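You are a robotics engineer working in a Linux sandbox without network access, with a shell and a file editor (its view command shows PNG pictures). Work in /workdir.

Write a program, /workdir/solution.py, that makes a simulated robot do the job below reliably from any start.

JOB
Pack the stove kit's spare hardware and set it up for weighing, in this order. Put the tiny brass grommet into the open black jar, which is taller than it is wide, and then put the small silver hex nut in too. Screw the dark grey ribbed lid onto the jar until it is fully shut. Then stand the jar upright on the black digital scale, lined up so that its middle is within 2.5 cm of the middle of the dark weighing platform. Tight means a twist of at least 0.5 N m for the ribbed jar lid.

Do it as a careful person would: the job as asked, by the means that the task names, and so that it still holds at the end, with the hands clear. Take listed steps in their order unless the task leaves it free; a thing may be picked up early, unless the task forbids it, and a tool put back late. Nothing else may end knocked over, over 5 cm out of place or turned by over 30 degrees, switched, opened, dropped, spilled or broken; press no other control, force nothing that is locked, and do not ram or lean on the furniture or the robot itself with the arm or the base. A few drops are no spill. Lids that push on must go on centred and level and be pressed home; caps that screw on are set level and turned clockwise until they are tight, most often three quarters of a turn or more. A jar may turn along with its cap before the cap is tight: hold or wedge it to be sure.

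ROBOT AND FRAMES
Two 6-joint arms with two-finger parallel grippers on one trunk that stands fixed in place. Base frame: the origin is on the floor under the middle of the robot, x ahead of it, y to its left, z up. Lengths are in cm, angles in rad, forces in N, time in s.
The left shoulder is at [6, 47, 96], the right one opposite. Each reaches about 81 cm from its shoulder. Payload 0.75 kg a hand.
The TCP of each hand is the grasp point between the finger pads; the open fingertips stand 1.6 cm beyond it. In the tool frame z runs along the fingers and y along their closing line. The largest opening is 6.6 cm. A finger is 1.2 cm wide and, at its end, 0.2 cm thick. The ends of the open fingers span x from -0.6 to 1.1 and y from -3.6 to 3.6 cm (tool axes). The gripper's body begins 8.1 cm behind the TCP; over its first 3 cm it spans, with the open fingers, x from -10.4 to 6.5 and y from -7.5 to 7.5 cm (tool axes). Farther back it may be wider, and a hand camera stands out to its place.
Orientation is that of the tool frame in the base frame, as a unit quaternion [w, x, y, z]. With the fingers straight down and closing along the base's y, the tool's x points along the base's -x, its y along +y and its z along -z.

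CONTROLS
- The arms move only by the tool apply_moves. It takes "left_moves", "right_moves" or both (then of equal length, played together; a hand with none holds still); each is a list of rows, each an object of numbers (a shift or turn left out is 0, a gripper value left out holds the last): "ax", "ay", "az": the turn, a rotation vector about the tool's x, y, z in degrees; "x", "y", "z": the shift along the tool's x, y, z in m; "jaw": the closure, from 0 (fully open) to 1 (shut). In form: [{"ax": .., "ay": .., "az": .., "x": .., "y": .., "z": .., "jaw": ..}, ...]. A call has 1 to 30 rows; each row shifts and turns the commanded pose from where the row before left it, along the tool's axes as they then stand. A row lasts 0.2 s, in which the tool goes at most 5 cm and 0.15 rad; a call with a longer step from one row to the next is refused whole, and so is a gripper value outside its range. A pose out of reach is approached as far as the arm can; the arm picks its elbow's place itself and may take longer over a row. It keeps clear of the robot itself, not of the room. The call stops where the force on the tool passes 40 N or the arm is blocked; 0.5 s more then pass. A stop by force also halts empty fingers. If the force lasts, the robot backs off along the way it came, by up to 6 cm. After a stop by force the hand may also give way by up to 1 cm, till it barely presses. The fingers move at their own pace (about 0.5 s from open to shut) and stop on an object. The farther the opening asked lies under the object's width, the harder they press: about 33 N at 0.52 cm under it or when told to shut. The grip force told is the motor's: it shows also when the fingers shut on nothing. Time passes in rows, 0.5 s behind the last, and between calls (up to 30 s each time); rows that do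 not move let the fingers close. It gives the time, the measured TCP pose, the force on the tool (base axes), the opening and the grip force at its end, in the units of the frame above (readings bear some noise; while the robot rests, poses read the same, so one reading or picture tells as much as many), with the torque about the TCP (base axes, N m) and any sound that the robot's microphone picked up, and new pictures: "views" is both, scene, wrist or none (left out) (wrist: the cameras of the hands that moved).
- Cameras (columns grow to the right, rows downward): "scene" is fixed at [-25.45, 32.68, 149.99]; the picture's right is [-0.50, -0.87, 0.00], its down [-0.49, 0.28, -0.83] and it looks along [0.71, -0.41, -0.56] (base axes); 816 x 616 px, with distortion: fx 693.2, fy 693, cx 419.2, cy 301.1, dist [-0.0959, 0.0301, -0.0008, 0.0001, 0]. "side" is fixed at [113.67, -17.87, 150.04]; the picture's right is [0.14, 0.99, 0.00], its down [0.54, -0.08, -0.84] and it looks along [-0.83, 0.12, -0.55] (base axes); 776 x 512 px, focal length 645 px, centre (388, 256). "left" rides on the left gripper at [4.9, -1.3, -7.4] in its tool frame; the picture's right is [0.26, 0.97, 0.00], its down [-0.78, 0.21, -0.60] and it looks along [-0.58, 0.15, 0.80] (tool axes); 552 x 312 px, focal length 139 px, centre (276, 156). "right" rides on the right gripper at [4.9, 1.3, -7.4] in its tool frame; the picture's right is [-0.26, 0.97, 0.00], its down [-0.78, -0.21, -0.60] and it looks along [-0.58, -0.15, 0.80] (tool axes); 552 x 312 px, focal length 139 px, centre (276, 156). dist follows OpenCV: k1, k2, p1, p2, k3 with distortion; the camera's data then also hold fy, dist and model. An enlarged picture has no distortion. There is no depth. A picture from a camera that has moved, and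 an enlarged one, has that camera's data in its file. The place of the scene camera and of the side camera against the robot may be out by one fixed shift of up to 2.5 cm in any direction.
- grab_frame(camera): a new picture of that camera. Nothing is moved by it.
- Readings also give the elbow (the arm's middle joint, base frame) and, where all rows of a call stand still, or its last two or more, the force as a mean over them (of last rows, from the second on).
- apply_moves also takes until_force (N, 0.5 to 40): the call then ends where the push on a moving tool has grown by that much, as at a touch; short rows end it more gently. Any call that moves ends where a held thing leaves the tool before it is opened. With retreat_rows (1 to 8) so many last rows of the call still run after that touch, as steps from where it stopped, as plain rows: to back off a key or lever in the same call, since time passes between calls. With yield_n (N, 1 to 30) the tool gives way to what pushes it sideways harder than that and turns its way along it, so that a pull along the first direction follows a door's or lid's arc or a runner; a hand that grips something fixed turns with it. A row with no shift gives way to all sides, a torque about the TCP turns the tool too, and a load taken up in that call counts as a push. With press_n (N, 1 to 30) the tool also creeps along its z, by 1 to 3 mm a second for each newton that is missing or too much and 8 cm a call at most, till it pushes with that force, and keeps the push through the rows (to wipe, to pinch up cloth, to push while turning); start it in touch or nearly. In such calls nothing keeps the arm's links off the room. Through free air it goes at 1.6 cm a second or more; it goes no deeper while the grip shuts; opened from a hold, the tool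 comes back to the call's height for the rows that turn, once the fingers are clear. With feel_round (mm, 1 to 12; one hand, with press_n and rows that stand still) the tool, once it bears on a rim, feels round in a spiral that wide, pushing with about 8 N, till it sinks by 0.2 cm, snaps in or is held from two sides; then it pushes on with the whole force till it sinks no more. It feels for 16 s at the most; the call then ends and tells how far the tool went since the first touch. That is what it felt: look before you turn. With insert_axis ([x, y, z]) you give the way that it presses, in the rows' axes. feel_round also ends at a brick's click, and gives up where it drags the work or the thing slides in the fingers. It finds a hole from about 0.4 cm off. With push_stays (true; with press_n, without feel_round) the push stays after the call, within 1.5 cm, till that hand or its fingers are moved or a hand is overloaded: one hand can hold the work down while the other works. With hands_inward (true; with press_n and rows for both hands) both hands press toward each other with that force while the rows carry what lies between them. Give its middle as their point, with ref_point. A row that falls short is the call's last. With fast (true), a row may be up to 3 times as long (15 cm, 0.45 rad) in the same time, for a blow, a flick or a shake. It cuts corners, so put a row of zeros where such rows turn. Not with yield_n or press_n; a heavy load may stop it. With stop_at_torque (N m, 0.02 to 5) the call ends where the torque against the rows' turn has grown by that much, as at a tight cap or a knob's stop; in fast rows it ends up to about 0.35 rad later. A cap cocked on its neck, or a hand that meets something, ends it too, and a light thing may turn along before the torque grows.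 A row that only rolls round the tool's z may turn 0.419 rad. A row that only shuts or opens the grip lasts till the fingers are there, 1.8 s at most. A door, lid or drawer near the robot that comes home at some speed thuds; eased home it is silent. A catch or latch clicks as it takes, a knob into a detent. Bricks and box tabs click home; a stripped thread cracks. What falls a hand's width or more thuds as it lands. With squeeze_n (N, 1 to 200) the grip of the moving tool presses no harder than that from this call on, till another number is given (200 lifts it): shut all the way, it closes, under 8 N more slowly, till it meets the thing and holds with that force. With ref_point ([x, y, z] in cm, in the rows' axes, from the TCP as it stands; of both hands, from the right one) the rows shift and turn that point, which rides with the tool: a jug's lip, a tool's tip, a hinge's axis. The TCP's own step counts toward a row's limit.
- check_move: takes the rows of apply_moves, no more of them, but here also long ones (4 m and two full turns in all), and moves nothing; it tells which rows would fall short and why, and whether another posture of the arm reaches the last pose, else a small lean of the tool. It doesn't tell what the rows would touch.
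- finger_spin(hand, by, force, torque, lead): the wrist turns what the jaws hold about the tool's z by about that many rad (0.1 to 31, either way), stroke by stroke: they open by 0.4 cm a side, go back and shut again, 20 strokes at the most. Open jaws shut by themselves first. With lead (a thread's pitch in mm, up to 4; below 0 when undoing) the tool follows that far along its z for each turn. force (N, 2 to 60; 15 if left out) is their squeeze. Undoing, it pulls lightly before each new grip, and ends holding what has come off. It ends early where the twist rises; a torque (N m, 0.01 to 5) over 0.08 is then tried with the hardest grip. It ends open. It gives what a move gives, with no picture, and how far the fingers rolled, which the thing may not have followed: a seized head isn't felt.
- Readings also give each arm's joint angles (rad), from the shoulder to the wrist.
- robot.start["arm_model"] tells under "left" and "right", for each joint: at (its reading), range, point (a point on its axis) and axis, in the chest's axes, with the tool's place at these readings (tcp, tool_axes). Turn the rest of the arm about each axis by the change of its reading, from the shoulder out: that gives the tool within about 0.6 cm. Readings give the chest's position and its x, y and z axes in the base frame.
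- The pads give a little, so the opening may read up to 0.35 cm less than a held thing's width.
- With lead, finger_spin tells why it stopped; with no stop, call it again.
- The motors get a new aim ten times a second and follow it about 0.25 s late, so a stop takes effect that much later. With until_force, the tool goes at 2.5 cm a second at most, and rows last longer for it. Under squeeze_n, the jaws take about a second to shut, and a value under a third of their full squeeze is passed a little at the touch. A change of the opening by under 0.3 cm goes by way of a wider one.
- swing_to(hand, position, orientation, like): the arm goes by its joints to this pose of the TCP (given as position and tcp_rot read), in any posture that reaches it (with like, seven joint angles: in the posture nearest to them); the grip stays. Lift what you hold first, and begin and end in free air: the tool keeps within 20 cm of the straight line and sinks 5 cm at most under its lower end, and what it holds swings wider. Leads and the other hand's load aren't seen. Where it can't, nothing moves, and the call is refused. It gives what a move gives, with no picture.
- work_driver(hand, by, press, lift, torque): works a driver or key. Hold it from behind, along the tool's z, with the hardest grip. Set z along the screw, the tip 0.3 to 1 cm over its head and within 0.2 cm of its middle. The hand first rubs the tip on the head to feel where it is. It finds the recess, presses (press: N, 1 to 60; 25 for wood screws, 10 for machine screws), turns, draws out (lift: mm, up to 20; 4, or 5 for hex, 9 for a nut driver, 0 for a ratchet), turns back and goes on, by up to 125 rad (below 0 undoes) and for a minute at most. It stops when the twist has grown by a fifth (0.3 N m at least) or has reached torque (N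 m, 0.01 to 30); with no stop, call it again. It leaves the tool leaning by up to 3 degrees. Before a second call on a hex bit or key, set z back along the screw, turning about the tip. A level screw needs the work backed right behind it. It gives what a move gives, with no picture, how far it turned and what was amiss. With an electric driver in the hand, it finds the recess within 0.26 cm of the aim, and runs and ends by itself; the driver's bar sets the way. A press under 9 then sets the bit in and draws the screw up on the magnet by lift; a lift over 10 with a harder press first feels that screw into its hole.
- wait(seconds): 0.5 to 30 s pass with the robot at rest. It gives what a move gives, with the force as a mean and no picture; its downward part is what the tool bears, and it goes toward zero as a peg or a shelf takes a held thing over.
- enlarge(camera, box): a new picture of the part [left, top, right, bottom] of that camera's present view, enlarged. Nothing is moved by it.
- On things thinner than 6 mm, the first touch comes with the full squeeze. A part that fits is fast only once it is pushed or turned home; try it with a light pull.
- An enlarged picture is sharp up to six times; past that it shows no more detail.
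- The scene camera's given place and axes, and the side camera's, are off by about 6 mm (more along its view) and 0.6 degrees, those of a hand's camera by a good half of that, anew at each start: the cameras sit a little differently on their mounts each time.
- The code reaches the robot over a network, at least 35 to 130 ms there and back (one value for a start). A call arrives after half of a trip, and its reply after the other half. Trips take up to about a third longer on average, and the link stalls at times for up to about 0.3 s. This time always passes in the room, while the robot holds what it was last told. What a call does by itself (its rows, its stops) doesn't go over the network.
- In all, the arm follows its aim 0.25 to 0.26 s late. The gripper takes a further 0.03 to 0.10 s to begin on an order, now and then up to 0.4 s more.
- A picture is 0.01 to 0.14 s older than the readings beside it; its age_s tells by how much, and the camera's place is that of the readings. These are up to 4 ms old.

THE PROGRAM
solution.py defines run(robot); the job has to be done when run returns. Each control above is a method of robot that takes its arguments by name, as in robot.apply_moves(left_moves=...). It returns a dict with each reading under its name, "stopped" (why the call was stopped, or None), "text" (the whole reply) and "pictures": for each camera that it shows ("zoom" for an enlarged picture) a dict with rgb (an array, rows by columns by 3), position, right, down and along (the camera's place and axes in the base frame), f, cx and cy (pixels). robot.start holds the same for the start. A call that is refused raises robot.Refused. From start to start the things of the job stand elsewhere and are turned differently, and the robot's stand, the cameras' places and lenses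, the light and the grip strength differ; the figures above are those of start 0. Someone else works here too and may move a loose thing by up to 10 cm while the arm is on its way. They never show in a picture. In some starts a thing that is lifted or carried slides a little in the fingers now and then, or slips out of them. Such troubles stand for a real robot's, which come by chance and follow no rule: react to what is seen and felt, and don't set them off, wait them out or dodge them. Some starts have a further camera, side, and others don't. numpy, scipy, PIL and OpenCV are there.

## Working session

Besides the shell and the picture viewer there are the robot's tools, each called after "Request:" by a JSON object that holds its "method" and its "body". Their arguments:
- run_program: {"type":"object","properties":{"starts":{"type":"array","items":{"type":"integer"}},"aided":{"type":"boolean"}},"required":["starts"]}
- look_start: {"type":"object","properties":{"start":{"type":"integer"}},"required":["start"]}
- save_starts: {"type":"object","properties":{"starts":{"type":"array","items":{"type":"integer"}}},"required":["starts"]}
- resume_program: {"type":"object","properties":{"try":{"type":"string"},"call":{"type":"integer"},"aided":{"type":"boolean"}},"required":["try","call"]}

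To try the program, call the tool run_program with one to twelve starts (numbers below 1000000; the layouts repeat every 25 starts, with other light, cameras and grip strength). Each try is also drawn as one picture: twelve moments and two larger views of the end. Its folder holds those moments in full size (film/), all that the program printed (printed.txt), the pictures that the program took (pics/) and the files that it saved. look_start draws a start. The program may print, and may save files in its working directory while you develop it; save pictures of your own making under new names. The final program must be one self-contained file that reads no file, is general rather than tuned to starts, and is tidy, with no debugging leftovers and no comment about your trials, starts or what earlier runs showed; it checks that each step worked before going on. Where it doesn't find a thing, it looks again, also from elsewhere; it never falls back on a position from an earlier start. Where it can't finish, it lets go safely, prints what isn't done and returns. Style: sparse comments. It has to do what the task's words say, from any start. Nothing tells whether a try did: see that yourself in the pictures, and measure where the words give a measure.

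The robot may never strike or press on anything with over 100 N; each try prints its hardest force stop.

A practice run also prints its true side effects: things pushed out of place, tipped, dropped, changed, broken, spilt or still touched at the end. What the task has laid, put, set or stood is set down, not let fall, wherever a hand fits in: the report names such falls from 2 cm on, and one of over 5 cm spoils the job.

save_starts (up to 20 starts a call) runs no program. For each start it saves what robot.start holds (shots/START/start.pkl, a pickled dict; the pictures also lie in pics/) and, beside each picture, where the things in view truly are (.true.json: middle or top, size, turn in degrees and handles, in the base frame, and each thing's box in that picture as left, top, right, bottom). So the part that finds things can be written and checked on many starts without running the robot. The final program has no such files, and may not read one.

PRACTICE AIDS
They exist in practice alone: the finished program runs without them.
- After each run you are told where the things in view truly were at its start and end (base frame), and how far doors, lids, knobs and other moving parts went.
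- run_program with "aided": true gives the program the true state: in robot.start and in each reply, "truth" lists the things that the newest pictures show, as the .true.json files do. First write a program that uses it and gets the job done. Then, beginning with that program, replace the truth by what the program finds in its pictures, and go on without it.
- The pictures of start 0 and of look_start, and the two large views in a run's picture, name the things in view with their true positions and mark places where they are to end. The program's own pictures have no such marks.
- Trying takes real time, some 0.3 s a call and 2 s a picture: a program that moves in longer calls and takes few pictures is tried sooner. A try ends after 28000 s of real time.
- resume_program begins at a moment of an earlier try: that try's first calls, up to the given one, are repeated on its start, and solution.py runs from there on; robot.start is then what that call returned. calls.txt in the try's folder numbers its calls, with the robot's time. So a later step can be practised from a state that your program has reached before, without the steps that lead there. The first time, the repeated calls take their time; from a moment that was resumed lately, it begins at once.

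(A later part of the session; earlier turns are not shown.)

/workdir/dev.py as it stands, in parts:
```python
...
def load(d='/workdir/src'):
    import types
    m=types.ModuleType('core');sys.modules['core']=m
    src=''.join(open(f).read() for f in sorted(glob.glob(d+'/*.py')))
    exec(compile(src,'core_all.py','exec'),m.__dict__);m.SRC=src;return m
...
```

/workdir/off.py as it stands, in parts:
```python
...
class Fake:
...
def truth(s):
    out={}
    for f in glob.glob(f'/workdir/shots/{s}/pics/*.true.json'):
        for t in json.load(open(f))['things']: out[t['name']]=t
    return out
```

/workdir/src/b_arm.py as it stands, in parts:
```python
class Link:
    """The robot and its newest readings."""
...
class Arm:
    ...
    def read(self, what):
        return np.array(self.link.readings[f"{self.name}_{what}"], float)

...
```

```bash
cd /workdir && cat src/e_job.py dev.py off.py mont.py solution.py
```

```text
def hand_points(opening):
    """Points on the fingers, rail, camera and body of a hand, in the tool frame."""
    steps = np.linspace(0, 1, 4)[:, None, None]
    fingers = [(piece[:4] + steps * (piece[4:] - piece[:4])).reshape(-1, 3) for piece in finger_pieces(opening)]
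    boxes = [((-3, 2.5), (-7.5, 7.5), (-10.3, -7.3)), ((4.4, 6.8), (-2.7, 2.7), (-9.1, -6.7)),
             ((-10.4, -3), (-2.1, 2.1), (-16, -10))]
    return np.vstack(fingers + [np.stack(np.meshgrid(*(np.linspace(*span, 5) for span in box)), -1).reshape(-1, 3)
                                for box in boxes])


class Job:
    # x, y, height over the bench, outward tilt and roll of the left hand; the right one mirrors them.
    VIEWS = [(38, 32, 24, 0.1, 0), (43, 16, 24, 0.25, 0), (50, 10, 19, 0.6, 0), (35, 3, 18, 0.15, 0),
             (32, 12, 16, 0, 1.7), (32, 24, 22, 0, 2.8), (28, 26, 14, -0.15, 0.3), (34, 20, 16, 0, -1.7)]
    TRAVEL = 13.0

    def __init__(self, robot):
        self.link = Link(robot)
        self.arms = [Arm(self.link, "left"), Arm(self.link, "right")]
        self.grommet, self.nut, self.lid, self.jar = self.things = the_things()
        self.bench = BENCH_GUESS
        self.shots = []

    def other(self, arm):
        return self.arms[1 - self.arms.index(arm)]

    def shot(self, arm):
        return Shot(arm, self.link.call("grab_frame", camera=arm.name)["pictures"][arm.name])

    def close_up(self, shot, cloud, margin=1.3):
        size = np.array(shot.rgb.shape[1::-1])
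        pixels = shot.pixels(cloud)
        low, high = pixels.min(0), pixels.max(0)
        span = size * np.clip(margin * ((high - low) / size).max(), 1 / 6, 1)
        corner = np.clip((low + high - span) / 2, 0, size - span)
        box = [int(v) for v in np.r_[corner, corner + span]]
        return Shot(shot.arm, self.link.call("enlarge", camera=shot.arm.name, box=box)["pictures"]["zoom"])

    def view(self, arm, x, y, height, tilt=0.0, roll=0.0):
        p = np.array([x, y * (1 if arm.side > 0 else -0.8), self.bench + height])
        arm.move((p, facing(arm.bearing(p) + roll * arm.side, tilt, arm.bearing(p))))

    def park(self, arm):
        self.rise(arm)
        p = np.array([26, 36 * arm.side, self.bench + 24])
        arm.move((p, facing(arm.bearing(p))))

    def rise(self, arm):
        p, R = arm.true(arm.aim)[:2]
        if p[2] < self.bench + self.TRAVEL - 0.5:
            arm.move(self.in_reach(arm, np.r_[p[:2], self.bench + self.TRAVEL], R))

    def in_reach(self, arm, p, R):
        """The pose with its fingers swung outward as far as its reach needs."""
        for _ in range(30):
            if arm.stretch(p, R) <= 58:
                break
            R = rot(np.cross(heading(arm.bearing(p)), UP) * 0.03) @ R
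        return p, R

    def travel(self, arm, p, R):
        """Goes to a pose over the tops of the things."""
        if gap(arm.true(arm.aim)[0], p) > 2.5:
            self.rise(arm)
            arm.move(self.in_reach(arm, np.r_[p[:2], max(p[2], self.bench + self.TRAVEL)], R), (p, R))
        else:
            arm.move((p, R), pace=1.5)

    def survey(self):
        calibration = Calibration(self.arms)
        for arm in self.arms:
            self.park(arm)
            arm.jaws(OPEN)
        for arm in self.arms:
            tips = []
            for index, view in enumerate(self.VIEWS):
                self.view(arm, *view)
                shot = self.shot(arm)
                calibration.shots.append(shot)
                if index in (0, 3, 6, 7):
                    tips.append(self.close_up(shot, shot.carried(np.vstack(finger_pieces(OPEN)[:2])), 1.5))
            self.park(arm)
            if not calibration.fingertips(tips):
                raise Trouble("the fingertips weren't seen")
        for shot in calibration.shots:
            shot.place()
        if not calibration.fit():
            raise Trouble("the pictures of the bench don't agree")
        self.bench, self.shots = calibration.z, calibration.shots
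        for thing in self.things:
            thing.p = thing.candidates(self.shots, self.bench)[0][0]

    def spot(self, arm, thing):
        """Looks for the thing from where the hand is, and measures its place."""
        shot = self.shot(arm)
        for p, score in thing.candidates([shot], self.bench):
            if score < 0.15 or gap(p, thing.p) > 14:
                continue
            close = self.close_up(shot, thing.cloud + p, 1.8)
            p, share = thing.measure(close, p)
            self.link.robot.note("spot", thing.name, p, score, share)
            if share > 0.5:
                thing.p = p
                return True
        return False

    def clearance(self, p, R, opening, but):
        """The hand's least distance from the things that stand on the bench."""
        points = p + hand_points(opening) @ R.T
        return min(np.maximum(np.linalg.norm((points - thing.p)[:, :2], axis=1) - thing.radius,
                              points[:, 2] - self.bench - thing.height).min()
                   for thing in self.things if thing is not but and thing.p is not None)

    def grip_pose(self, place, R, height, across=TIP[0]):
        """The pose that has the fingertips round an upright axis at place, their lowest edge at this height."""
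        p = place - R @ [across, 0, TIP[2]]
        p[2] = self.bench + height - (finger_pieces(0)[0] @ R.T)[:, 2].min()
        return p, R

    def nearest(self, p):
        return min(self.arms, key=lambda arm: gap(arm.shoulder, p))

    def plan_grip(self, arm, thing, height, opening):
        """The grip from above that keeps the hand clearest of the other things."""
        bearing, plans = arm.bearing(thing.p), []
        for roll in np.arange(-2.4, 2.41, 0.2):
            p, R = self.grip_pose(thing.p, facing(bearing + roll), height)
            p, R = self.grip_pose(thing.p, self.in_reach(arm, p + 2 * UP, R)[1], height)
            plans.append((min(self.clearance(p, R, opening, thing), 1.5) - 0.2 * abs(roll), p, R))
        return max(plans, key=lambda plan: plan[0])[1:]

    def pick(self, arm, thing, height, opening, squeeze=200, across=TIP[0]):
        arm.jaws(OPEN)
        for _ in range(4):
            before = thing.p
            p, R = self.plan_grip(arm, thing, height, opening)
            self.travel(arm, *self.in_reach(arm, np.r_[p[:2], max(p[2] + 4, self.bench + 10)], R))
            if not self.spot(arm, thing):
                raise Trouble(f"the {thing.name} wasn't found")
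            if gap(before, thing.p) < 1.2:
                break
        p, R = self.grip_pose(thing.p, R, height, across)
        arm.jaws(opening)
        arm.move((p + UP * (thing.height - height + 0.6), R), pace=2)
        arm.settle(0.12)
        self.link.robot.note("above", *arm.miss())
        arm.move((p, R), pace=0.7, free=False)
        self.link.robot.note("down", *arm.miss())
        self.close_up(self.shot(arm), thing.cloud + thing.p, 3)
        arm.jaws(0, squeeze)
        self.link.robot.note("shut", *arm.miss())
        arm.move((p + 1.5 * UP, R), pace=1, free=False)
        self.close_up(self.shot(arm), thing.cloud + thing.p + 1.5 * UP, 1.5)
        return p, R

    def over_jar(self, arm, height):
        """Measures the jar from straight above it, with the fingertips beyond it at this height."""
        R = facing(arm.bearing(self.jar.p))
        for _ in range(3):
            before = self.jar.p
            self.travel(arm, *self.in_reach(arm, *self.grip_pose(self.jar.p - 4.5 * R[:, 0], R, height)))
            if not self.spot(arm, self.jar):
                raise Trouble("the jar wasn't found")
            if gap(before, self.jar.p) < 2:
                return facing(arm.bearing(self.jar.p))

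    def drop_in(self, arm, depth):
        R = self.over_jar(arm, 11)
        p, R = self.grip_pose(self.jar.p, R, self.jar.height + 0.8)
        arm.move((p + 2 * UP, R), (p, R), pace=2)
        arm.settle(0.1)
        self.link.robot.note("over", *arm.miss())
        arm.move((p - (0.8 + depth) * UP, R), pace=0.7, free=False)
        self.link.robot.note("in", *arm.miss())
        self.shot(arm), self.shot(self.other(arm))
        arm.jaws(arm.opening + 0.45)
        arm.move((p + UP, R), pace=1, free=False)
        self.over_jar(arm, 11)
import pickle,time,sys,glob,numpy as np,traceback
np.set_printoptions(precision=2,suppress=True,linewidth=220)
def load(d='/workdir/src'):
    import types
    m=types.ModuleType('core');sys.modules['core']=m
    src=''.join(open(f).read() for f in sorted(glob.glob(d+'/*.py')))
    exec(compile(src,'core_all.py','exec'),m.__dict__);m.SRC=src;return m
class Spy:
    def __init__(s,robot):
        s._r=robot;s.start=robot.start;s.Refused=robot.Refused;s.log=[];s.base=0;s.out=open('out.txt','w',buffering=1)
    def note(s,*a): print('#',*[round(x,3) if isinstance(x,float) else x for x in a],file=s.out)
    def __getattr__(s,n):
        def f(**k):
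            try: r=getattr(s._r,n)(**k)
            except s.Refused as e: print('REFUSED',n,e,file=s.out);raise
            s.log.append(dict(n=n,k=k,r=r))
            h='left' if 'left_moves' in k or k.get('hand')=='left' else 'right'
            if 'left_position' in r:
                ex=[l for l in r['text'].split('\n') if not l.startswith(('left_','right_','chest','time_s','left joints','right joints'))]
                o={a:b for a,b in k.items() if 'moves' not in a and a not in('position','orientation','like','hand')}
                print(s.base+len(s.log),r['time_s'],n[:5],h[0],len(k.get(h+'_moves',[])),o or '',r[h+'_position'],'F',r[h+'_ft_force'],'M',r[h+'_moment'][2],'w',r[h+'_gripper_width'],r[h+'_grip_force'],*ex,file=s.out)
            return r
        return f
    def save(s,**extra): pickle.dump((s.start,s.log,extra),open('log.pkl','wb'))

def checkpoint(job,name):
    spy=job.link.robot;rd=job.link.readings;job.link.robot=None;job.link.readings=None
    spy.note('CHECKPOINT',name,'call',spy.base+len(spy.log),'time',rd['time_s'])
    pickle.dump((job,spy.base+len(spy.log),rd),open('cp_%s.pkl'%name,'wb'));job.link.robot=spy;job.link.readings=rd
def restore(robot,path):
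    job,n,rd=pickle.load(open(path,'rb'));spy=Spy(robot);spy.base=n;job.link.robot=spy
    job.link.readings=robot.start if 'left_position' in robot.start else rd
    spy.note('restored',rd['left_position'],robot.start.get('left_position'));return job

def truth(job,arm,*names):
    r=job.link.call('grab_frame',camera=arm if isinstance(arm,str) else arm.name);T=r.get('truth',[])
    if isinstance(T,dict): T=T.get('things',T)
    return [(t['centre'],t['yaw'],t['tilt']) for n in names or ('ribbed jar lid','black parts jar') for t in T if t['name']==n]
import dev,pickle,numpy as np,cv2,glob,json
C=dev.load()
from core import *
class Fake:
    class Refused(Exception): pass
    def __init__(s,start): s.start=start
def replay(run):
    start,log,extra=pickle.load(open(run+'/log.pkl','rb'))
    L=Link(Fake(start));arms=[Arm(L,'left'),Arm(L,'right')]
    shots=[]
    for i,e in enumerate(log):
        r=e['r']
        if 'left_position' in r: L.readings=r
        if e['n'] in('grab_frame','enlarge'):
            a=arms[e['k']['camera']=='right']
            s=Shot(a,r['pictures']['zoom' if e['n']=='enlarge' else a.name]);s.zoom=e['n']=='enlarge';s.n=i+1;shots.append(s)
    return L,arms,shots,extra,log
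def truth(s):
    out={}
    for f in glob.glob(f'/workdir/shots/{s}/pics/*.true.json'):
        for t in json.load(open(f))['things']: out[t['name']]=t
    return out
import cv2,sys,numpy as np
def mont(files,out,cols=3,w=660):
    ims=[]
    for f in files:
        im=cv2.imread(f) if isinstance(f,str) else f
        im=cv2.resize(im,(w,int(im.shape[0]*w/im.shape[1])),interpolation=cv2.INTER_AREA if im.shape[1]>w else cv2.INTER_CUBIC)
        if isinstance(f,str): cv2.putText(im,f[-32:],(5,15),0,.5,(0,255,255),1)
        ims.append(im)
    h=max(i.shape[0] for i in ims)
    ims=[cv2.copyMakeBorder(i,0,h-i.shape[0],0,0,0) for i in ims]
    while len(ims)%cols: ims.append(np.zeros_like(ims[0]))
    cv2.imwrite(out,np.vstack([np.hstack(ims[i:i+cols]) for i in range(0,len(ims),cols)]))
if __name__=='__main__':
    mont(sys.argv[4:],sys.argv[1],int(sys.argv[2]),int(sys.argv[3]))
import sys; sys.path.insert(0,'/workdir')
import dev; C=dev.load(); from core import *
import time,traceback
def run(robot):
    J=dev.restore(robot,'/workdir/runs/011_start22/cp_prehold.pkl');spy=J.link.robot;L=J.link
    try:
        arm=J.arms[0];lid=J.lid;jar=J.jar;o=J.other(arm);b=arm.bearing(jar.p);bo=o.bearing(jar.p)
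        at=jar.p.copy()
        P=lambda h,yaw:J.grip_pose(at,facing(yaw),h+.6,0)
        arm.move(P(7.5,bo));spy.note(*arm.miss());arm.settle(.15)
        R=facing(bo,np.radians(75))
        z=J.close_up(J.shot(o),jar.cloud+jar.p,1.5);jar.reshape([(2.8,0),(2.8,5.6)]);pj,share=jar.measure(z,jar.p);spy.note('jar by holder',pj,jar.p,share)
        H=lambda back,h:(pj-R@TIP-back*heading(bo)+h*UP,R)
        o.move(H(3.5,5.1),pace=1.5);spy.note(*o.miss());o.settle(.15);o.move(H(-.1,5.1),pace=1.2);spy.note(*o.miss())
        o.jaws(0);spy.note(*o.miss(),dev.truth(J,o))
        z=J.close_up(J.shot(arm),lid.cloud+jar.p+6.5*UP,1.5)
        sh,share=z.trace(lambda v:[lid.cloud+jar.p+6.5*UP+np.r_[v,0]],lid.mix,[.5,.5],.5,z.fingers());spy.note('lid',sh,share);at=jar.p+np.r_[sh,0]
        h=6.4
        for k in range(5):
            arm.move(P(h,bo+.7));spy.note(*arm.miss());arm.settle(.15);arm.jaws(0);spy.note('shut',*arm.miss(),*o.miss())
            for d in np.arange(.5,-.71,-.2):
                arm.follow(arm.route([P(h-.25,bo+d)],1),False);m=arm.read('moment')[2]
                spy.note(round(d,1),round(arm.pose[0][2]-J.bench-2.2,2),'lag',(arm.aim-arm.joints)[5],'M',m,o.read('moment')[2],dev.truth(J,o),o.miss()[0])
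                if abs(m)>1.3: break
            if abs(m)>1.3: break
            arm.jaws(OPEN);h-=.07
    except Exception: traceback.print_exc(file=spy.out)
    finally:
        spy.save(fix=[a.fix for a in J.arms],z=J.bench)
```

```bash
cd /workdir && ls runs runs/012_start22 runs/008_start1 shots/0 shots/0/pics; cat runs/012_start22/out.txt | cut -c1-220 | head -120; nproc
```

```text
runs:
003_start0
004_start0
004_start2
004_start7
005_start3
006_start6
007_start0
007_start15
007_start17
007_start9
008_start1
008_start22
008_start4
008_start8
009_start22
010_start22
011_start22
012_start22

runs/008_start1:
calls.txt
cp_survey.pkl
film
film.png
log.pkl
out.txt
pics
printed.txt
solution.py

runs/012_start22:
calls.txt
film
film.png
log.pkl
out.txt
pics
printed.txt
solution.py

shots/0:
pics
start.pkl

shots/0/pics:
000_left.json
000_left.png
000_left.true.json
000_right.json
000_right.png
000_right.true.json
000_scene.json
000_scene.png
000_scene.true.json
000_side.json
000_side.png
000_side.true.json
# restored [32.07, 17.03, 95.12] [32.07, 17.04, 95.12]
169 196.7 apply l 4  [31.9, 17.26, 95.73] F [-2.5, 0.8, -5.1] M -0.02 w 6.62 0.0
# [ 0.07 -0.06 -0.01] 0.004
# jar by holder [31.5  18.37 86.07] [31.69 17.94 86.07] 0.487
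172 198.7 apply r 6  [30.4, 13.4, 91.72] F [0.5, 3.6, -2.3] M -0.07 w 6.62 0.2
# [-0.02 -0.04  0.02] 0.007
173 200.5 apply r 6  [31.8, 16.56, 91.4] F [-2.2, -3.3, -4.1] M -0.04 w 6.62 0.0
# [-0.08  0.13  0.39] 0.01
174 201.7 apply r 2 {'squeeze_n': 200} [31.71, 16.59, 91.4] F [1.4, 3.5, -0.2] M 0.03 w 5.32 33.0
# [0.02 0.06 0.34] 0.008 [([32.0, 17.8, 93.4], -88.0, 0), ([32.1, 17.8, 89.8], 20.0, 0)]
# lid [-0.06  0.02] 0.886
178 204.3 apply l 9  [31.92, 17.24, 94.94] F [-2.4, 4.5, -2.9] M -0.04 w 6.62 0.1
# [ 0.02  0.05 -0.3 ] 0.003
179 205.7 apply l 4  [31.95, 17.17, 94.79] F [1.1, 1.4, -0.4] M -0.02 w 6.62 0.2
180 207.4 apply l 2 {'squeeze_n': 200} [31.89, 17.21, 94.81] F [-3.2, 5.4, 0.1] M 0.02 w 5.48 32.8
# shut [ 0.04  0.02 -0.14] 0.004 [0.01 0.04 0.17] 0.003
181 209.0 apply l 5  [31.96, 17.15, 94.67] F [1.6, -2.3, 1.3] M 0.02 w 5.48 33.1
# 0.5 6.46 lag -0.004 M 0.02 -0.03 [([32.1, 17.8, 93.4], -99.0, 0), ([32.1, 17.8, 89.8], 20.0, 0)] [-0.02  0.12  0.31]
183 210.6 apply l 5  [31.91, 17.16, 94.68] F [2.5, -5.3, 2.3] M 0.07 w 5.48 32.6
# 0.3 6.46 lag -0.007 M 0.07 -0.06 [([32.0, 17.8, 93.4], -110.0, 0), ([32.1, 17.8, 89.8], 20.0, 0)] [0.04 0.09 0.31]
185 212.3 apply l 5  [31.91, 17.15, 94.66] F [2.7, -3.9, 2.2] M 0.08 w 5.48 33.2
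# 0.1 6.4 lag -0.006 M 0.08 -0.08 [([32.1, 17.8, 93.4], -122.0, 1), ([32.1, 17.8, 89.8], 20.0, 0)] [-0.02  0.12  0.31]
187 213.9 apply l 5  [31.88, 17.14, 94.64] F [0.1, -0.2, 1.2] M 0.08 w 5.48 33.0
# -0.1 6.4 lag -0.007 M 0.08 0.0 [([32.0, 17.8, 93.4], -133.0, 0), ([32.1, 17.8, 89.9], 20.0, 0)] [-0.03  0.11  0.29]
189 215.6 apply l 5  [31.88, 17.15, 94.64] F [-0.7, 1.5, -0.3] M 0.12 w 5.48 33.2
# -0.3 6.4 lag -0.008 M 0.12 -0.06 [([32.1, 17.8, 93.4], -145.0, 1), ([32.1, 17.8, 89.9], 20.0, 0)] [-0.03  0.11  0.29]
191 217.3 apply l 5  [31.89, 17.15, 94.63] F [0.9, -1.7, 2.0] M 0.11 w 5.48 32.7
# -0.5 6.4 lag -0.009 M 0.11 -0.05 [([32.1, 17.8, 93.4], -156.0, 1), ([32.1, 17.8, 89.9], 20.0, 1)] [-0.03  0.11  0.29]
193 218.9 apply l 5  [31.89, 17.16, 94.63] F [-0.9, -0.2, 0.6] M 0.09 w 5.48 33.2
# -0.7 6.4 lag -0.01 M 0.09 -0.07 [([32.1, 17.8, 93.4], -168.0, 1), ([32.1, 17.8, 89.9], 20.0, 1)] [-0.03  0.11  0.29]
195 220.2 apply l 2 {'squeeze_n': 200} [31.89, 17.16, 94.63] F [-0.9, 1.3, -0.2] M 0.06 w 6.61 0.0
196 223.8 apply l 15  [31.91, 17.3, 94.69] F [-2.0, 1.6, -0.7] M -0.05 w 6.61 0.0
# [ 0.05 -0.04 -0.07] 0.005
197 225.5 apply l 2 {'squeeze_n': 200} [31.95, 17.34, 94.71] F [-2.0, 3.9, -0.6] M -0.01 w 5.45 32.9
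# shut [-0.02 -0.08 -0.13] 0.005 [-0.03  0.1   0.18] 0.005
198 227.1 apply l 5  [32.0, 17.26, 94.61] F [2.9, -2.2, 3.6] M 0.07 w 5.45 33.0
# 0.5 6.35 lag -0.004 M 0.07 -0.09 [([32.1, 17.8, 93.4], 180.0, 1), ([32.1, 17.8, 89.9], 20.0, 1)] [-0.01  0.11  0.24]
200 228.7 apply l 5  [32.0, 17.26, 94.59] F [5.5, -5.7, 5.1] M 0.12 w 5.45 33.1
# 0.3 6.35 lag -0.005 M 0.12 -0.1 [([32.1, 17.8, 93.3], 168.0, 1), ([32.1, 17.8, 89.9], 20.0, 1)] [-0.01  0.11  0.24]
202 230.4 apply l 5  [32.0, 17.27, 94.58] F [-0.2, 0.8, -0.2] M 0.03 w 5.45 33.2
# 0.1 6.35 lag -0.001 M 0.03 -0.04 [([32.1, 17.8, 93.3], 156.0, 1), ([32.1, 17.8, 89.9], 20.0, 1)] [-0.01  0.11  0.24]
204 232.1 apply l 5  [31.99, 17.27, 94.58] F [2.1, -2.6, 4.5] M 0.06 w 5.45 32.8
# -0.1 6.35 lag -0.002 M 0.06 -0.08 [([32.1, 17.8, 93.3], 145.0, 1), ([32.1, 17.8, 89.9], 20.0, 1)] [-0.01  0.11  0.24]
206 233.7 apply l 5  [31.99, 17.28, 94.58] F [-3.3, 5.6, 0.5] M 0.04 w 5.45 33.1
# -0.3 6.35 lag -0.003 M 0.04 -0.02 [([32.1, 17.8, 93.3], 134.0, 1), ([32.1, 17.8, 89.9], 20.0, 1)] [-0.01  0.11  0.24]
208 235.4 apply l 5  [31.98, 17.27, 94.58] F [1.4, -1.0, 1.4] M 0.06 w 5.45 33.4
# -0.5 6.35 lag -0.004 M 0.06 -0.06 [([32.1, 17.8, 93.3], 122.0, 1), ([32.1, 17.8, 89.9], 20.0, 1)] [-0.02  0.1   0.22]
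210 237.0 apply l 5  [31.98, 17.27, 94.57] F [2.8, -1.2, 3.2] M 0.12 w 5.45 32.9
# -0.7 6.35 lag -0.003 M 0.12 -0.03 [([32.1, 17.8, 93.3], 111.0, 1), ([32.1, 17.8, 89.9], 20.0, 1)] [-0.02  0.1   0.22]
212 238.3 apply l 2 {'squeeze_n': 200} [31.95, 17.24, 94.57] F [0.5, 1.1, 0.7] M 0.02 w 6.61 0.1
213 241.9 apply l 15  [31.86, 17.24, 94.56] F [-2.8, 4.2, -3.2] M -0.07 w 6.61 0.1
# [ 0.05  0.01 -0.09] 0.008
214 243.8 apply l 2 {'squeeze_n': 200} [31.92, 17.3, 94.59] F [-1.4, 2.1, 0.1] M -0.05 w 5.38 32.3
# shut [ 0.03 -0.08 -0.09] 0.003 [0.03 0.04 0.13] 0.005
215 245.4 apply l 5  [32.02, 17.26, 94.47] F [1.1, -1.2, 2.6] M 0.08 w 5.38 32.5
# 0.5 6.19 lag -0.002 M 0.08 -0.05 [([32.1, 17.8, 93.3], 99.0, 1), ([32.2, 17.8, 90.0], 20.0, 1)] [-0.01  0.11  0.24]
217 247.0 apply l 5  [32.0, 17.26, 94.47] F [0.5, -0.9, 4.1] M 0.12 w 5.38 32.6
# 0.3 6.19 lag -0.007 M 0.12 -0.06 [([32.1, 17.8, 93.3], 88.0, 1), ([32.1, 17.8, 90.0], 20.0, 1)] [-0.01  0.11  0.24]
219 248.7 apply l 5  [32.0, 17.27, 94.47] F [-4.5, 4.2, -0.1] M 0.06 w 5.38 33.6
# 0.1 6.19 lag 0.001 M 0.06 0.0 [([32.1, 17.8, 93.3], 76.0, 1), ([32.1, 17.8, 90.0], 20.0, 1)] [-0.01  0.11  0.24]
221 250.3 apply l 5  [32.0, 17.27, 94.47] F [1.7, -2.5, 5.0] M 0.09 w 5.38 32.8
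# -0.1 6.19 lag -0.006 M 0.09 -0.06 [([32.1, 17.8, 93.3], 65.0, 1), ([32.1, 17.8, 90.0], 20.0, 1)] [-0.01  0.11  0.24]
223 252.0 apply l 5  [31.99, 17.27, 94.47] F [-4.7, 5.2, -0.2] M 0.06 w 5.38 33.1
# -0.3 6.24 lag -0.007 M 0.06 -0.01 [([32.1, 17.8, 93.3], 54.0, 1), ([32.1, 17.8, 90.0], 20.0, 0)] [-0.01  0.11  0.24]
225 253.7 apply l 5  [32.0, 17.26, 94.47] F [2.2, -2.6, 3.5] M 0.09 w 5.38 32.9
# -0.5 6.24 lag -0.004 M 0.09 -0.05 [([32.1, 17.8, 93.3], 42.0, 1), ([32.1, 17.8, 90.0], 20.0, 0)] [-0.02  0.1   0.22]
227 255.3 apply l 5  [32.0, 17.26, 94.46] F [2.5, -1.2, 3.8] M 0.11 w 5.38 33.0
# -0.7 6.19 lag -0.005 M 0.11 -0.07 [([32.1, 17.8, 93.3], 31.0, 1), ([32.1, 17.8, 90.0], 20.0, 0)] [-0.02  0.1   0.22]
229 256.6 apply l 2 {'squeeze_n': 200} [31.91, 17.18, 94.45] F [0.0, 0.5, 0.4] M 0.05 w 6.58 0.0
230 260.2 apply l 15  [32.19, 17.79, 94.47] F [1.2, 6.2, 1.6] M -0.28 w 6.56 0.1
# [-0.25 -0.57  0.  ] 0.018
231 261.6 apply l 4  [32.19, 17.79, 94.46] F [-2.2, 9.5, -1.2] M -0.29 w 6.56 0.0
232 263.0 apply l 4  [32.21, 17.76, 94.45] F [-2.8, 11.7, -0.3] M -0.36 w 6.57 0.1
233 264.4 apply l 4  [32.23, 17.75, 94.46] F [4.9, 8.2, 5.6] M -0.41 w 6.56 0.1
234 265.7 apply l 4  [32.26, 17.74, 94.45] F [5.7, 5.7, 6.5] M -0.38 w 6.52 0.1
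235 267.1 apply l 4  [32.26, 17.72, 94.45] F [5.9, 9.3, 5.7] M -0.39 w 6.49 0.1
236 268.5 apply l 4  [32.25, 17.71, 94.45] F [4.3, 12.6, 2.6] M -0.41 w 6.48 0.1
237 269.7 apply l 2 {'squeeze_n': 200} [32.31, 17.69, 94.46] F [5.2, 12.5, 2.7] M 0.03 w 5.43 33.0
# shut [-0.36 -0.42 -0.05] 0.02 [-0.7   0.47  0.28] 0.015
238 271.3 apply l 5  [32.46, 17.67, 94.43] F [3.6, 14.6, 4.0] M 0.54 w 5.43 33.1
# 0.5 6.24 lag -0.057 M 0.54 -0.44 [([32.7, 17.4, 93.1], 19.0, 1), ([32.7, 17.4, 89.8], 20.0, 1)] [-0.7   0.49  0.33]
240 272.9 apply l 5  [32.55, 17.71, 94.44] F [8.1, 8.8, 5.3] M 0.91 w 5.43 33.1
# 0.3 6.24 lag -0.082 M 0.91 -0.76 [([32.7, 17.4, 93.1], 10.0, 1), ([32.7, 17.4, 89.8], 20.0, 1)] [-0.57  0.44  0.33]
242 274.6 apply l 5  [32.55, 17.63, 94.46] F [3.0, 13.7, 2.0] M 1.27 w 5.43 33.1
# 0.1 6.24 lag -0.107 M 1.27 -1.06 [([32.5, 17.4, 93.1], 0.0, 1), ([32.5, 17.4, 89.8], 18.0, 1)] [-0.45  0.39  0.33]
244 276.2 apply l 5  [32.58, 17.62, 94.48] F [4.4, 12.2, 2.3] M 1.5 w 5.43 33.1
# -0.1 6.24 lag -0.117 M 1.5 -1.32 [([32.4, 17.5, 93.1], -8.0, 2), ([32.5, 17.6, 89.9], 11.0, 2)] [-0.4   0.37  0.33]
2
```

View /workdir/start0/pics/000_scene.png

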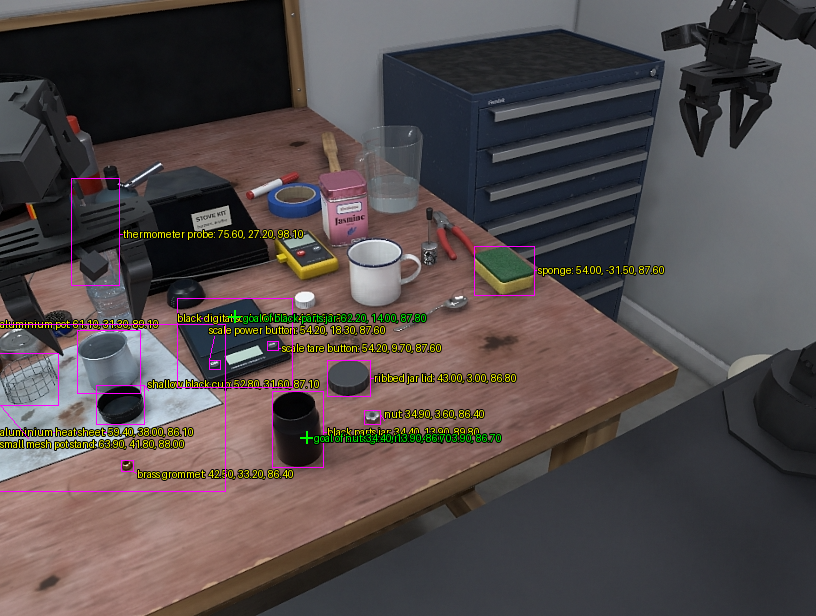

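```bash
cd /workdir && cat > tab3.py <<'E'
from off import *
for s in range(25):
    T=truth(s)
    g=lambda n:np.array(T[n]['centre'][:2]) if n in T else np.array([np.nan]*2)
    names=list(T)
    if s==0: 
        for n,t in T.items(): print(n,{k:v for k,v in t.items() if k not in('box','name')})
    st=pickle.load(open(f'shots/{s}/start.pkl','rb'))
    L=Link(Fake(st));A=[Arm(L,'left'),Arm(L,'right')]
    j=g('black parts jar');sc=g('black digital scale')
    print(s,'grom',g('brass grommet'),'nut',g('nut'),'lid',g('ribbed jar lid'),'jar',j,'scale',sc,T['black digital scale'].get('yaw'),'sh',A[0].shoulder,A[1].shoulder,'rj',[round(gap(a.shoulder,j)) for a in A],'rs',[round(gap(a.shoulder,sc+[2.2,0])) for a in A],'side' in st['pictures'])
E
python3 tab3.py
```

```text
brass grommet {'centre': [42.5, 33.2, 86.4], 'size': [1.4, 1.3, 0.7], 'yaw': 156.0, 'tilt': 0, 'foot_top_z': [86.0, 86.7]}
black parts jar {'centre': [34.4, 13.9, 89.8], 'size': [5.6, 5.6, 7.6], 'yaw': 111.0, 'tilt': 0, 'foot_top_z': [86.0, 93.6]}
nut {'centre': [34.9, 3.6, 86.4], 'size': [1.9, 1.6, 0.8], 'yaw': 108.0, 'tilt': 0, 'foot_top_z': [86.0, 86.8]}
scale platform {'top': [62.2, 14.0, 87.8], 'size': [10.4, 10.4], 'yaw': -90.0}
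shallow black cup {'centre': [52.8, 31.6, 87.1], 'size': [5.6, 5.6, 1.9], 'yaw': -90.0, 'tilt': 0, 'foot_top_z': [86.2, 88.1]}
scale power button {'centre': [54.2, 18.3, 87.6], 'handles': [[54.2, 18.3, 87.9]], 'moves': 'slides', 'axis': [0.0, 0.0, -1.0], 'now': -0.0, 'shut_open': [0.0, 0.2]}
aluminium pot {'centre': [61.1, 31.3, 89.1], 'size': [6.8, 7.8, 5.9], 'yaw': -90.0, 'tilt': 0, 'foot_top_z': [86.2, 92.0]}
aluminium heat sheet {'centre': [59.4, 38.0, 86.1], 'size': [37.1, 23.8, 0.2], 'yaw': -90.0, 'tilt': 0, 'foot_top_z': [86.0, 86.2]}
scale tare button {'centre': [54.2, 9.7, 87.6], 'handles': [[54.2, 9.7, 87.9]], 'moves': 'slides', 'axis': [0.0, 0.0, -1.0], 'now': -0.0, 'shut_open': [0.0, 0.2]}
ribbed jar lid {'centre': [43.0, 3.0, 86.8], 'size': [5.6, 5.6, 1.7], 'yaw': -90.0, 'tilt': 0, 'foot_top_z': [86.0, 87.7]}
sponge {'centre': [54.0, -31.5, 87.6], 'corners': [[58.7, -28.9, 86.3], [49.8, -28.1, 86.3], [49.3, -34.1, 86.3], [58.2, -34.9, 87.7]], 'top_z': 89.2}
small mesh pot stand {'centre': [63.9, 41.8, 88.0], 'size': [7.1, 5.6, 3.7], 'yaw': -62.0, 'tilt': 0, 'foot_top_z': [86.2, 89.8]}
black digital scale {'centre': [60.0, 14.0, 86.9], 'size': [12.5, 17.0, 1.8], 'yaw': -90.0, 'tilt': 0, 'foot_top_z': [86.0, 87.8]}
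thermometer probe {'centre': [75.6, 27.2, 98.1], 'size': [1.0, 1.0, 23.6], 'yaw': -90.0, 'tilt': 7, 'foot_top_z': [86.3, 109.9]}
0 grom [42.5 33.2] nut [34.9  3.6] lid [43.  3.] jar [34.4 13.9] scale [60. 14.] -90.0 sh [ 6.   47.   95.99] [  6.   -47.    95.99] rj [44, 67] rs [65, 83] True
1 grom [37.1 25.9] nut [26.   7.6] lid [43.  8.] jar [33.3 11.6] scale [60. 19.] -90.0 sh [ 5.98 47.01 95.99] [  5.98 -46.99  95.99] rj [45, 65] rs [63, 87] True
2 grom [29.7 29.5] nut [34.6  3.8] lid [43.  3.] jar [33. 12.] scale [60. 14.] -90.0 sh [ 6.01 47.01 95.99] [  6.01 -46.99  95.99] rj [44, 65] rs [65, 83] True
3 grom [27.4 13.7] nut [33.5  8.1] lid [43. -2.] jar [32.3  1.6] scale [60.  9.] -90.0 sh [ 6.01 47.01 95.98] [  6.01 -46.99  95.98] rj [52, 55] rs [68, 79] True
4 grom [33.3 20.8] nut [29.9  8.3] lid [43.  3.] jar [31.  14.6] scale [60. 14.] -90.0 sh [ 6.01 47.01 95.99] [  6.01 -46.99  95.99] rj [41, 66] rs [65, 83] True
5 grom [31.3 22.3] nut [35.7  4.6] lid [43.  3.] jar [39.1 15.5] scale [60. 14.] -90.0 sh [ 5.99 46.98 95.99] [  5.99 -47.02  95.99] rj [46, 71] rs [65, 83] True
6 grom [34.1 15.8] nut [36.8  7.3] lid [48.  3.] jar [48.9 13.7] scale [65. 14.] -90.0 sh [ 6.02 47.01 96.  ] [  6.02 -46.99  96.  ] rj [54, 74] rs [70, 86] True
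7 grom [24.6 25. ] nut [26.5  6.9] lid [43.  3.] jar [41.3 16.5] scale [60. 14.] -90.0 sh [ 6.   47.   96.01] [  6.   -47.    96.01] rj [47, 73] rs [65, 83] True
8 grom [36.5 19.5] nut [26.8 10.7] lid [43.  8.] jar [44.8 18.8] scale [60. 19.] -90.0 sh [ 6.   47.   95.99] [  6.   -47.    95.99] rj [48, 76] rs [63, 87] True
9 grom [32.5 13.2] nut [ 40.1 -10.2] lid [ 43. -17.] jar [33.1 -2.9] scale [60. -6.] -90.0 sh [ 6.   46.99 96.02] [  6.   -47.01  96.02] rj [57, 52] rs [77, 70] True
10 grom [34.4 38.5] nut [36.3  1.3] lid [43.  8.] jar [42.7 16.2] scale [60. 19.] -90.0 sh [ 6.01 47.   95.99] [  6.01 -47.    95.99] rj [48, 73] rs [63, 87] True
11 grom [41. 33.] nut [25.7  8.1] lid [43.  8.] jar [31.1 13.1] scale [60. 19.] -90.0 sh [ 6.01 47.   96.  ] [  6.01 -47.    96.  ] rj [42, 65] rs [63, 87] TrueTraceback (most recent call last):
  File "/workdir/tab3.py", line 11, in <module>
    print(s,'grom',g('brass grommet'),'nut',g('nut'),'lid',g('ribbed jar lid'),'jar',j,'scale',sc,T['black digital scale'].get('yaw'),'sh',A[0].shoulder,A[1].shoulder,'rj',[round(gap(a.shoulder,j)) for a in A],'rs',[round(gap(a.shoulder,sc+[2.2,0])) for a in A],'side' in st['pictures'])
                                                                                                  ~^^^^^^^^^^^^^^^^^^^^^^^
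KeyError: 'black digital scale'
```

```bash
cd /workdir && cat runs/008_start1/printed.txt | head -30; ls runs/008_start1/pics | head -80; cat runs/009_start22/solution.py runs/011_start22/solution.py
```

```text
000_left.json
000_left.png
000_right.json
000_right.png
000_scene.json
000_scene.png
000_side.json
000_side.png
007_left.json
007_left.png
008_zoom.json
008_zoom.png
010_left.json
010_left.png
013_left.json
013_left.png
015_left.json
015_left.png
016_zoom.json
016_zoom.png
019_left.json
019_left.png
021_left.json
021_left.png
024_left.json
024_left.png
025_zoom.json
025_zoom.png
027_left.json
027_left.png
028_zoom.json
028_zoom.png
032_right.json
032_right.png
033_zoom.json
033_zoom.png
035_right.json
035_right.png
038_right.json
038_right.png
040_right.json
040_right.png
041_zoom.json
041_zoom.png
044_right.json
044_right.png
046_right.json
046_right.png
049_right.json
049_right.png
050_zoom.json
050_zoom.png
052_right.json
052_right.png
053_zoom.json
053_zoom.png
import sys; sys.path.insert(0,'/workdir')
import dev; C=dev.load(); from core import *
import time,traceback
def run(robot):
    J=dev.restore(robot,'/workdir/runs/008_start22/cp_parts.pkl');spy=J.link.robot;L=J.link
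    try:
        arm=J.arms[0];lid=J.lid;jar=J.jar
        p,R=J.pick(arm,lid,.6,OPEN)
        spy.note('tilt',np.degrees(np.linalg.norm(swing_and_yaw(R)[0])))
        to=np.array([38,9,J.bench]);p=p+to-lid.p
        arm.move((p+1.5*UP,R),pace=2);arm.move((p-.05*UP,R),pace=.7,free=False);arm.jaws(OPEN);lid.p=to
        arm.move((p+3*UP,R),pace=1.5,free=False)
        p,R=J.pick(arm,lid,.6,OPEN,across=0)
        spy.note('tilt',np.degrees(np.linalg.norm(swing_and_yaw(R)[0])))
        R=J.over_jar(arm,11)
        p,R=J.grip_pose(jar.p,R,jar.height+.6+.7,0)
        arm.move((p+2*UP,R),(p,R),pace=2);arm.settle(.07);spy.note('over',*arm.miss())
        J.close_up(J.shot(arm),jar.cloud+jar.p,1.5)
        o=J.other(arm);q=jar.p-13*heading(o.bearing(jar.p))+13*UP
        q=jar.p-16*heading(o.bearing(jar.p))+7*UP
        J.travel(o,q,facing(o.bearing(jar.p),.85))
        J.close_up(J.shot(o),jar.cloud+jar.p+UP,2)
        dev.checkpoint(J,'lid')
        for d in np.arange(.3,2.5,.3):
            arm.move((p-d*UP,R),pace=.7,free=False);spy.note('lid bottom',arm.pose[0][2]-J.bench-2.2,arm.miss()[0])
            if arm.miss()[0][2]<-.45: break
        J.close_up(J.shot(o),jar.cloud+jar.p+UP,2)
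        for i in range(4):
            L.call('finger_spin',hand='left',by=2.0,force=15,torque=.08,lead=3);arm.resume()
            spy.note('tcp',arm.pose[0]-jar.p,arm.joints)
            J.close_up(J.shot(o),jar.cloud+jar.p+UP,2)
    except Exception: traceback.print_exc(file=spy.out)
    finally: spy.save(fix=[a.fix for a in J.arms],z=J.bench)
import sys; sys.path.insert(0,'/workdir')
import dev; C=dev.load(); from core import *
import time,traceback
def run(robot):
    J=dev.restore(robot,'/workdir/runs/009_start22/cp_lid.pkl');spy=J.link.robot;L=J.link
    def side(): L.call('enlarge',camera='side',box=[330,130,590,330])
    try:
        arm=J.arms[0];lid=J.lid;jar=J.jar;o=J.other(arm);b=arm.bearing(jar.p);bo=o.bearing(jar.p)
        P=lambda h,yaw:J.grip_pose(jar.p,facing(yaw),h+.6,0)
        arm.move(P(6.4,b),pace=.5,free=False);arm.jaws(OPEN);spy.note(arm.miss()[0],dev.truth(J,o))
        arm.move(P(6.6,bo));arm.settle(.15)
        R=facing(bo,np.radians(75))
        H=lambda back,h:(jar.p-R@TIP-back*heading(bo)+h*UP,R)
        q=o.solve(*H(9,12),np.array([o.aim[0],o.aim[1],o.aim[2],0,-.4,0]));spy.note('q',q,o.aim)
        o.swing(q);spy.note(o.joints,*o.miss())
        o.move(H(7,5.3));o.settle(.15);spy.note(o.joints,*o.miss())
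        J.close_up(J.shot(o),jar.cloud+jar.p,1.5);L.call('grab_frame',camera='side');L.call('grab_frame',camera='scene')
        dev.checkpoint(J,'prehold')
        for back in (5,4,3,2,1,0):
            o.move(H(back,5.1),pace=1,free=False);spy.note(back,o.joints,*o.miss(),*arm.miss())
        J.shot(o);J.shot(arm);L.call('grab_frame',camera='side');L.call('grab_frame',camera='scene')
        o.jaws(0);spy.note(dev.truth(J,o))
        for d in(.3,.6,.9,0,-.3,-.6,-.9):
            arm.move(P(6.6,bo+d),free=False);spy.note(d,*o.miss(),*arm.miss())
    except Exception: traceback.print_exc(file=spy.out)
    finally:
        L.call('grab_frame',camera='side');L.call('grab_frame',camera='scene');spy.save(fix=[a.fix for a in J.arms],z=J.bench)
```

```bash
cd /workdir && cat > tab3.py <<'E'
from off import *
SH=[np.array([6,47]),np.array([6,-47])]
for s in range(25):
    T=truth(s)
    g=lambda n:np.array(T[n].get('centre',T[n].get('top'))[:2]) if n in T else np.array([np.nan]*2)
    st=pickle.load(open(f'shots/{s}/start.pkl','rb'))
    j=g('black parts jar');sc=g('scale platform');l=g('ribbed jar lid');gr=g('brass grommet');n=g('nut')
    R=lambda p:[int(np.nan_to_num(gap(a,p))) for a in SH]
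    print(s,'grom',gr,R(gr),'nut',n,R(n),'lid',l,R(l),'jar',j,R(j),'plat',sc,R(sc),'side' in st['pictures'])
E
python3 tab3.py; python3 - <<'E'
import json
print(open('/workdir/runs/008_start1/pics/007_left.json').read()[:600])
E
```

```text
0 grom [42.5 33.2] [39, 88] nut [34.9  3.6] [52, 58] lid [43.  3.] [57, 62] jar [34.4 13.9] [43, 67] plat [62.2 14. ] [65, 82] True
1 grom [37.1 25.9] [37, 79] nut [26.   7.6] [44, 58] lid [43.  8.] [53, 66] jar [33.3 11.6] [44, 64] plat [62.2 19. ] [62, 86] True
2 grom [29.7 29.5] [29, 80] nut [34.6  3.8] [51, 58] lid [43.  3.] [57, 62] jar [33. 12.] [44, 64] plat [62.2 14. ] [65, 82] True
3 grom [27.4 13.7] [39, 64] nut [33.5  8.1] [47, 61] lid [43. -2.] [61, 58] jar [32.3  1.6] [52, 55] plat [62.2  9. ] [67, 79] True
4 grom [33.3 20.8] [37, 73] nut [29.9  8.3] [45, 60] lid [43.  3.] [57, 62] jar [31.  14.6] [40, 66] plat [62.2 14. ] [65, 82] True
5 grom [31.3 22.3] [35, 73] nut [35.7  4.6] [51, 59] lid [43.  3.] [57, 62] jar [39.1 15.5] [45, 70] plat [62.2 14. ] [65, 82] True
6 grom [34.1 15.8] [41, 68] nut [36.8  7.3] [50, 62] lid [48.  3.] [60, 65] jar [48.9 13.7] [54, 74] plat [67.2 14. ] [69, 86] True
7 grom [24.6 25. ] [28, 74] nut [26.5  6.9] [45, 57] lid [43.  3.] [57, 62] jar [41.3 16.5] [46, 72] plat [62.2 14. ] [65, 82] True
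8 grom [36.5 19.5] [41, 73] nut [26.8 10.7] [41, 61] lid [43.  8.] [53, 66] jar [44.8 18.8] [47, 76] plat [62.2 19. ] [62, 86] True
9 grom [32.5 13.2] [42, 65] nut [ 40.1 -10.2] [66, 50] lid [ 43. -17.] [73, 47] jar [33.1 -2.9] [56, 51] plat [62.2 -6. ] [77, 69] True
10 grom [34.4 38.5] [29, 90] nut [36.3  1.3] [54, 57] lid [43.  8.] [53, 66] jar [42.7 16.2] [47, 73] plat [62.2 19. ] [62, 86] True
11 grom [41. 33.] [37, 87] nut [25.7  8.1] [43, 58] lid [43.  8.] [53, 66] jar [31.1 13.1] [42, 65] plat [62.2 19. ] [62, 86] True
12 grom [36.1 37.6] [31, 89] nut [28.2 11.3] [42, 62] lid [nan nan] [0, 0] jar [32.3 16.9] [39, 69] plat [62.2 14. ] [65, 82] True
13 grom [29.4 14.4] [40, 65] nut [26.8 17.9] [35, 68] lid [43.  3.] [57, 62] jar [36.5 19.3] [41, 72] plat [62.2 14. ] [65, 82] True
14 grom [34.4 25.8] [35, 78] nut [22.8  7.7] [42, 57] lid [43.  3.] [57, 62] jar [38.6 19.2] [42, 73] plat [62.2 14. ] [65, 82] True
15 grom [ 27.6 -11.9] [62, 41] nut [ 25.3 -16. ] [65, 36] lid [ 43. -27.] [82, 42] jar [ 41.7 -10.6] [67, 50] plat [ 62.2 -16. ] [84, 64] True
16 grom [33.1 19.3] [38, 71] nut [31.4  0.8] [52, 54] lid [43.  3.] [57, 62] jar [42.8 13.2] [49, 70] plat [62.2 14. ] [65, 82] True
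17 grom [42.7 29.1] [40, 84] nut [28.8 15. ] [39, 66] lid [48.  8.] [57, 69] jar [35.5 18.9] [40, 72] plat [67.2 19. ] [67, 90] True
18 grom [38.3 39.8] [33, 92] nut [38.5 14.4] [46, 69] lid [43.  3.] [57, 62] jar [32.6 18.6] [38, 70] plat [62.2 14. ] [65, 82] True
19 grom [31.  31.8] [29, 82] nut [22.5 11.1] [39, 60] lid [nan nan] [0, 0] jar [28.6 20.5] [34, 71] plat [62.2 19. ] [62, 86] True
20 grom [45.3 26.1] [44, 82] nut [33.7 -1.9] [56, 52] lid [43. -2.] [61, 58] jar [44.7  7.5] [55, 66] plat [62.2  9. ] [67, 79] True
21 grom [31.  27.2] [31, 78] nut [27.6 10.3] [42, 61] lid [48.  3.] [60, 65] jar [43.  10.6] [51, 68] plat [67.2 14. ] [69, 86] True
22 grom [43.2 27. ] [42, 82] nut [26.  13.6] [38, 63] lid [43.  3.] [57, 62] jar [32.  17.9] [39, 69] plat [62.2 14. ] [65, 82] True
23 grom [44.2 11.1] [52, 69] nut [35.  13.5] [44, 67] lid [43.  3.] [57, 62] jar [43. 19.] [46, 75] plat [62.2 14. ] [65, 82] True
24 grom [39.7 32.2] [36, 86] nut [27.6 18.3] [35, 68] lid [nan nan] [0, 0] jar [35. 20.] [39, 73] plat [62.2 14. ] [65, 82] True
{"position": [32.17, 32.89, 117.14], "right": [0.1802, 0.9834, -0.0225], "down": [0.7291, -0.1182, 0.6741], "along": [0.6602, -0.138, -0.7383], "f": 138.9, "cx": 276.0, "cy": 156.0, "age_s": 0.038}
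```

```bash
cd /workdir && python3 mont.py v/a.png 3 552 runs/008_start1/pics/{007,010,013,015,019,021}_left.png runs/008_start1/pics/{032,035,038}_right.png
```

```text
(no output)
```

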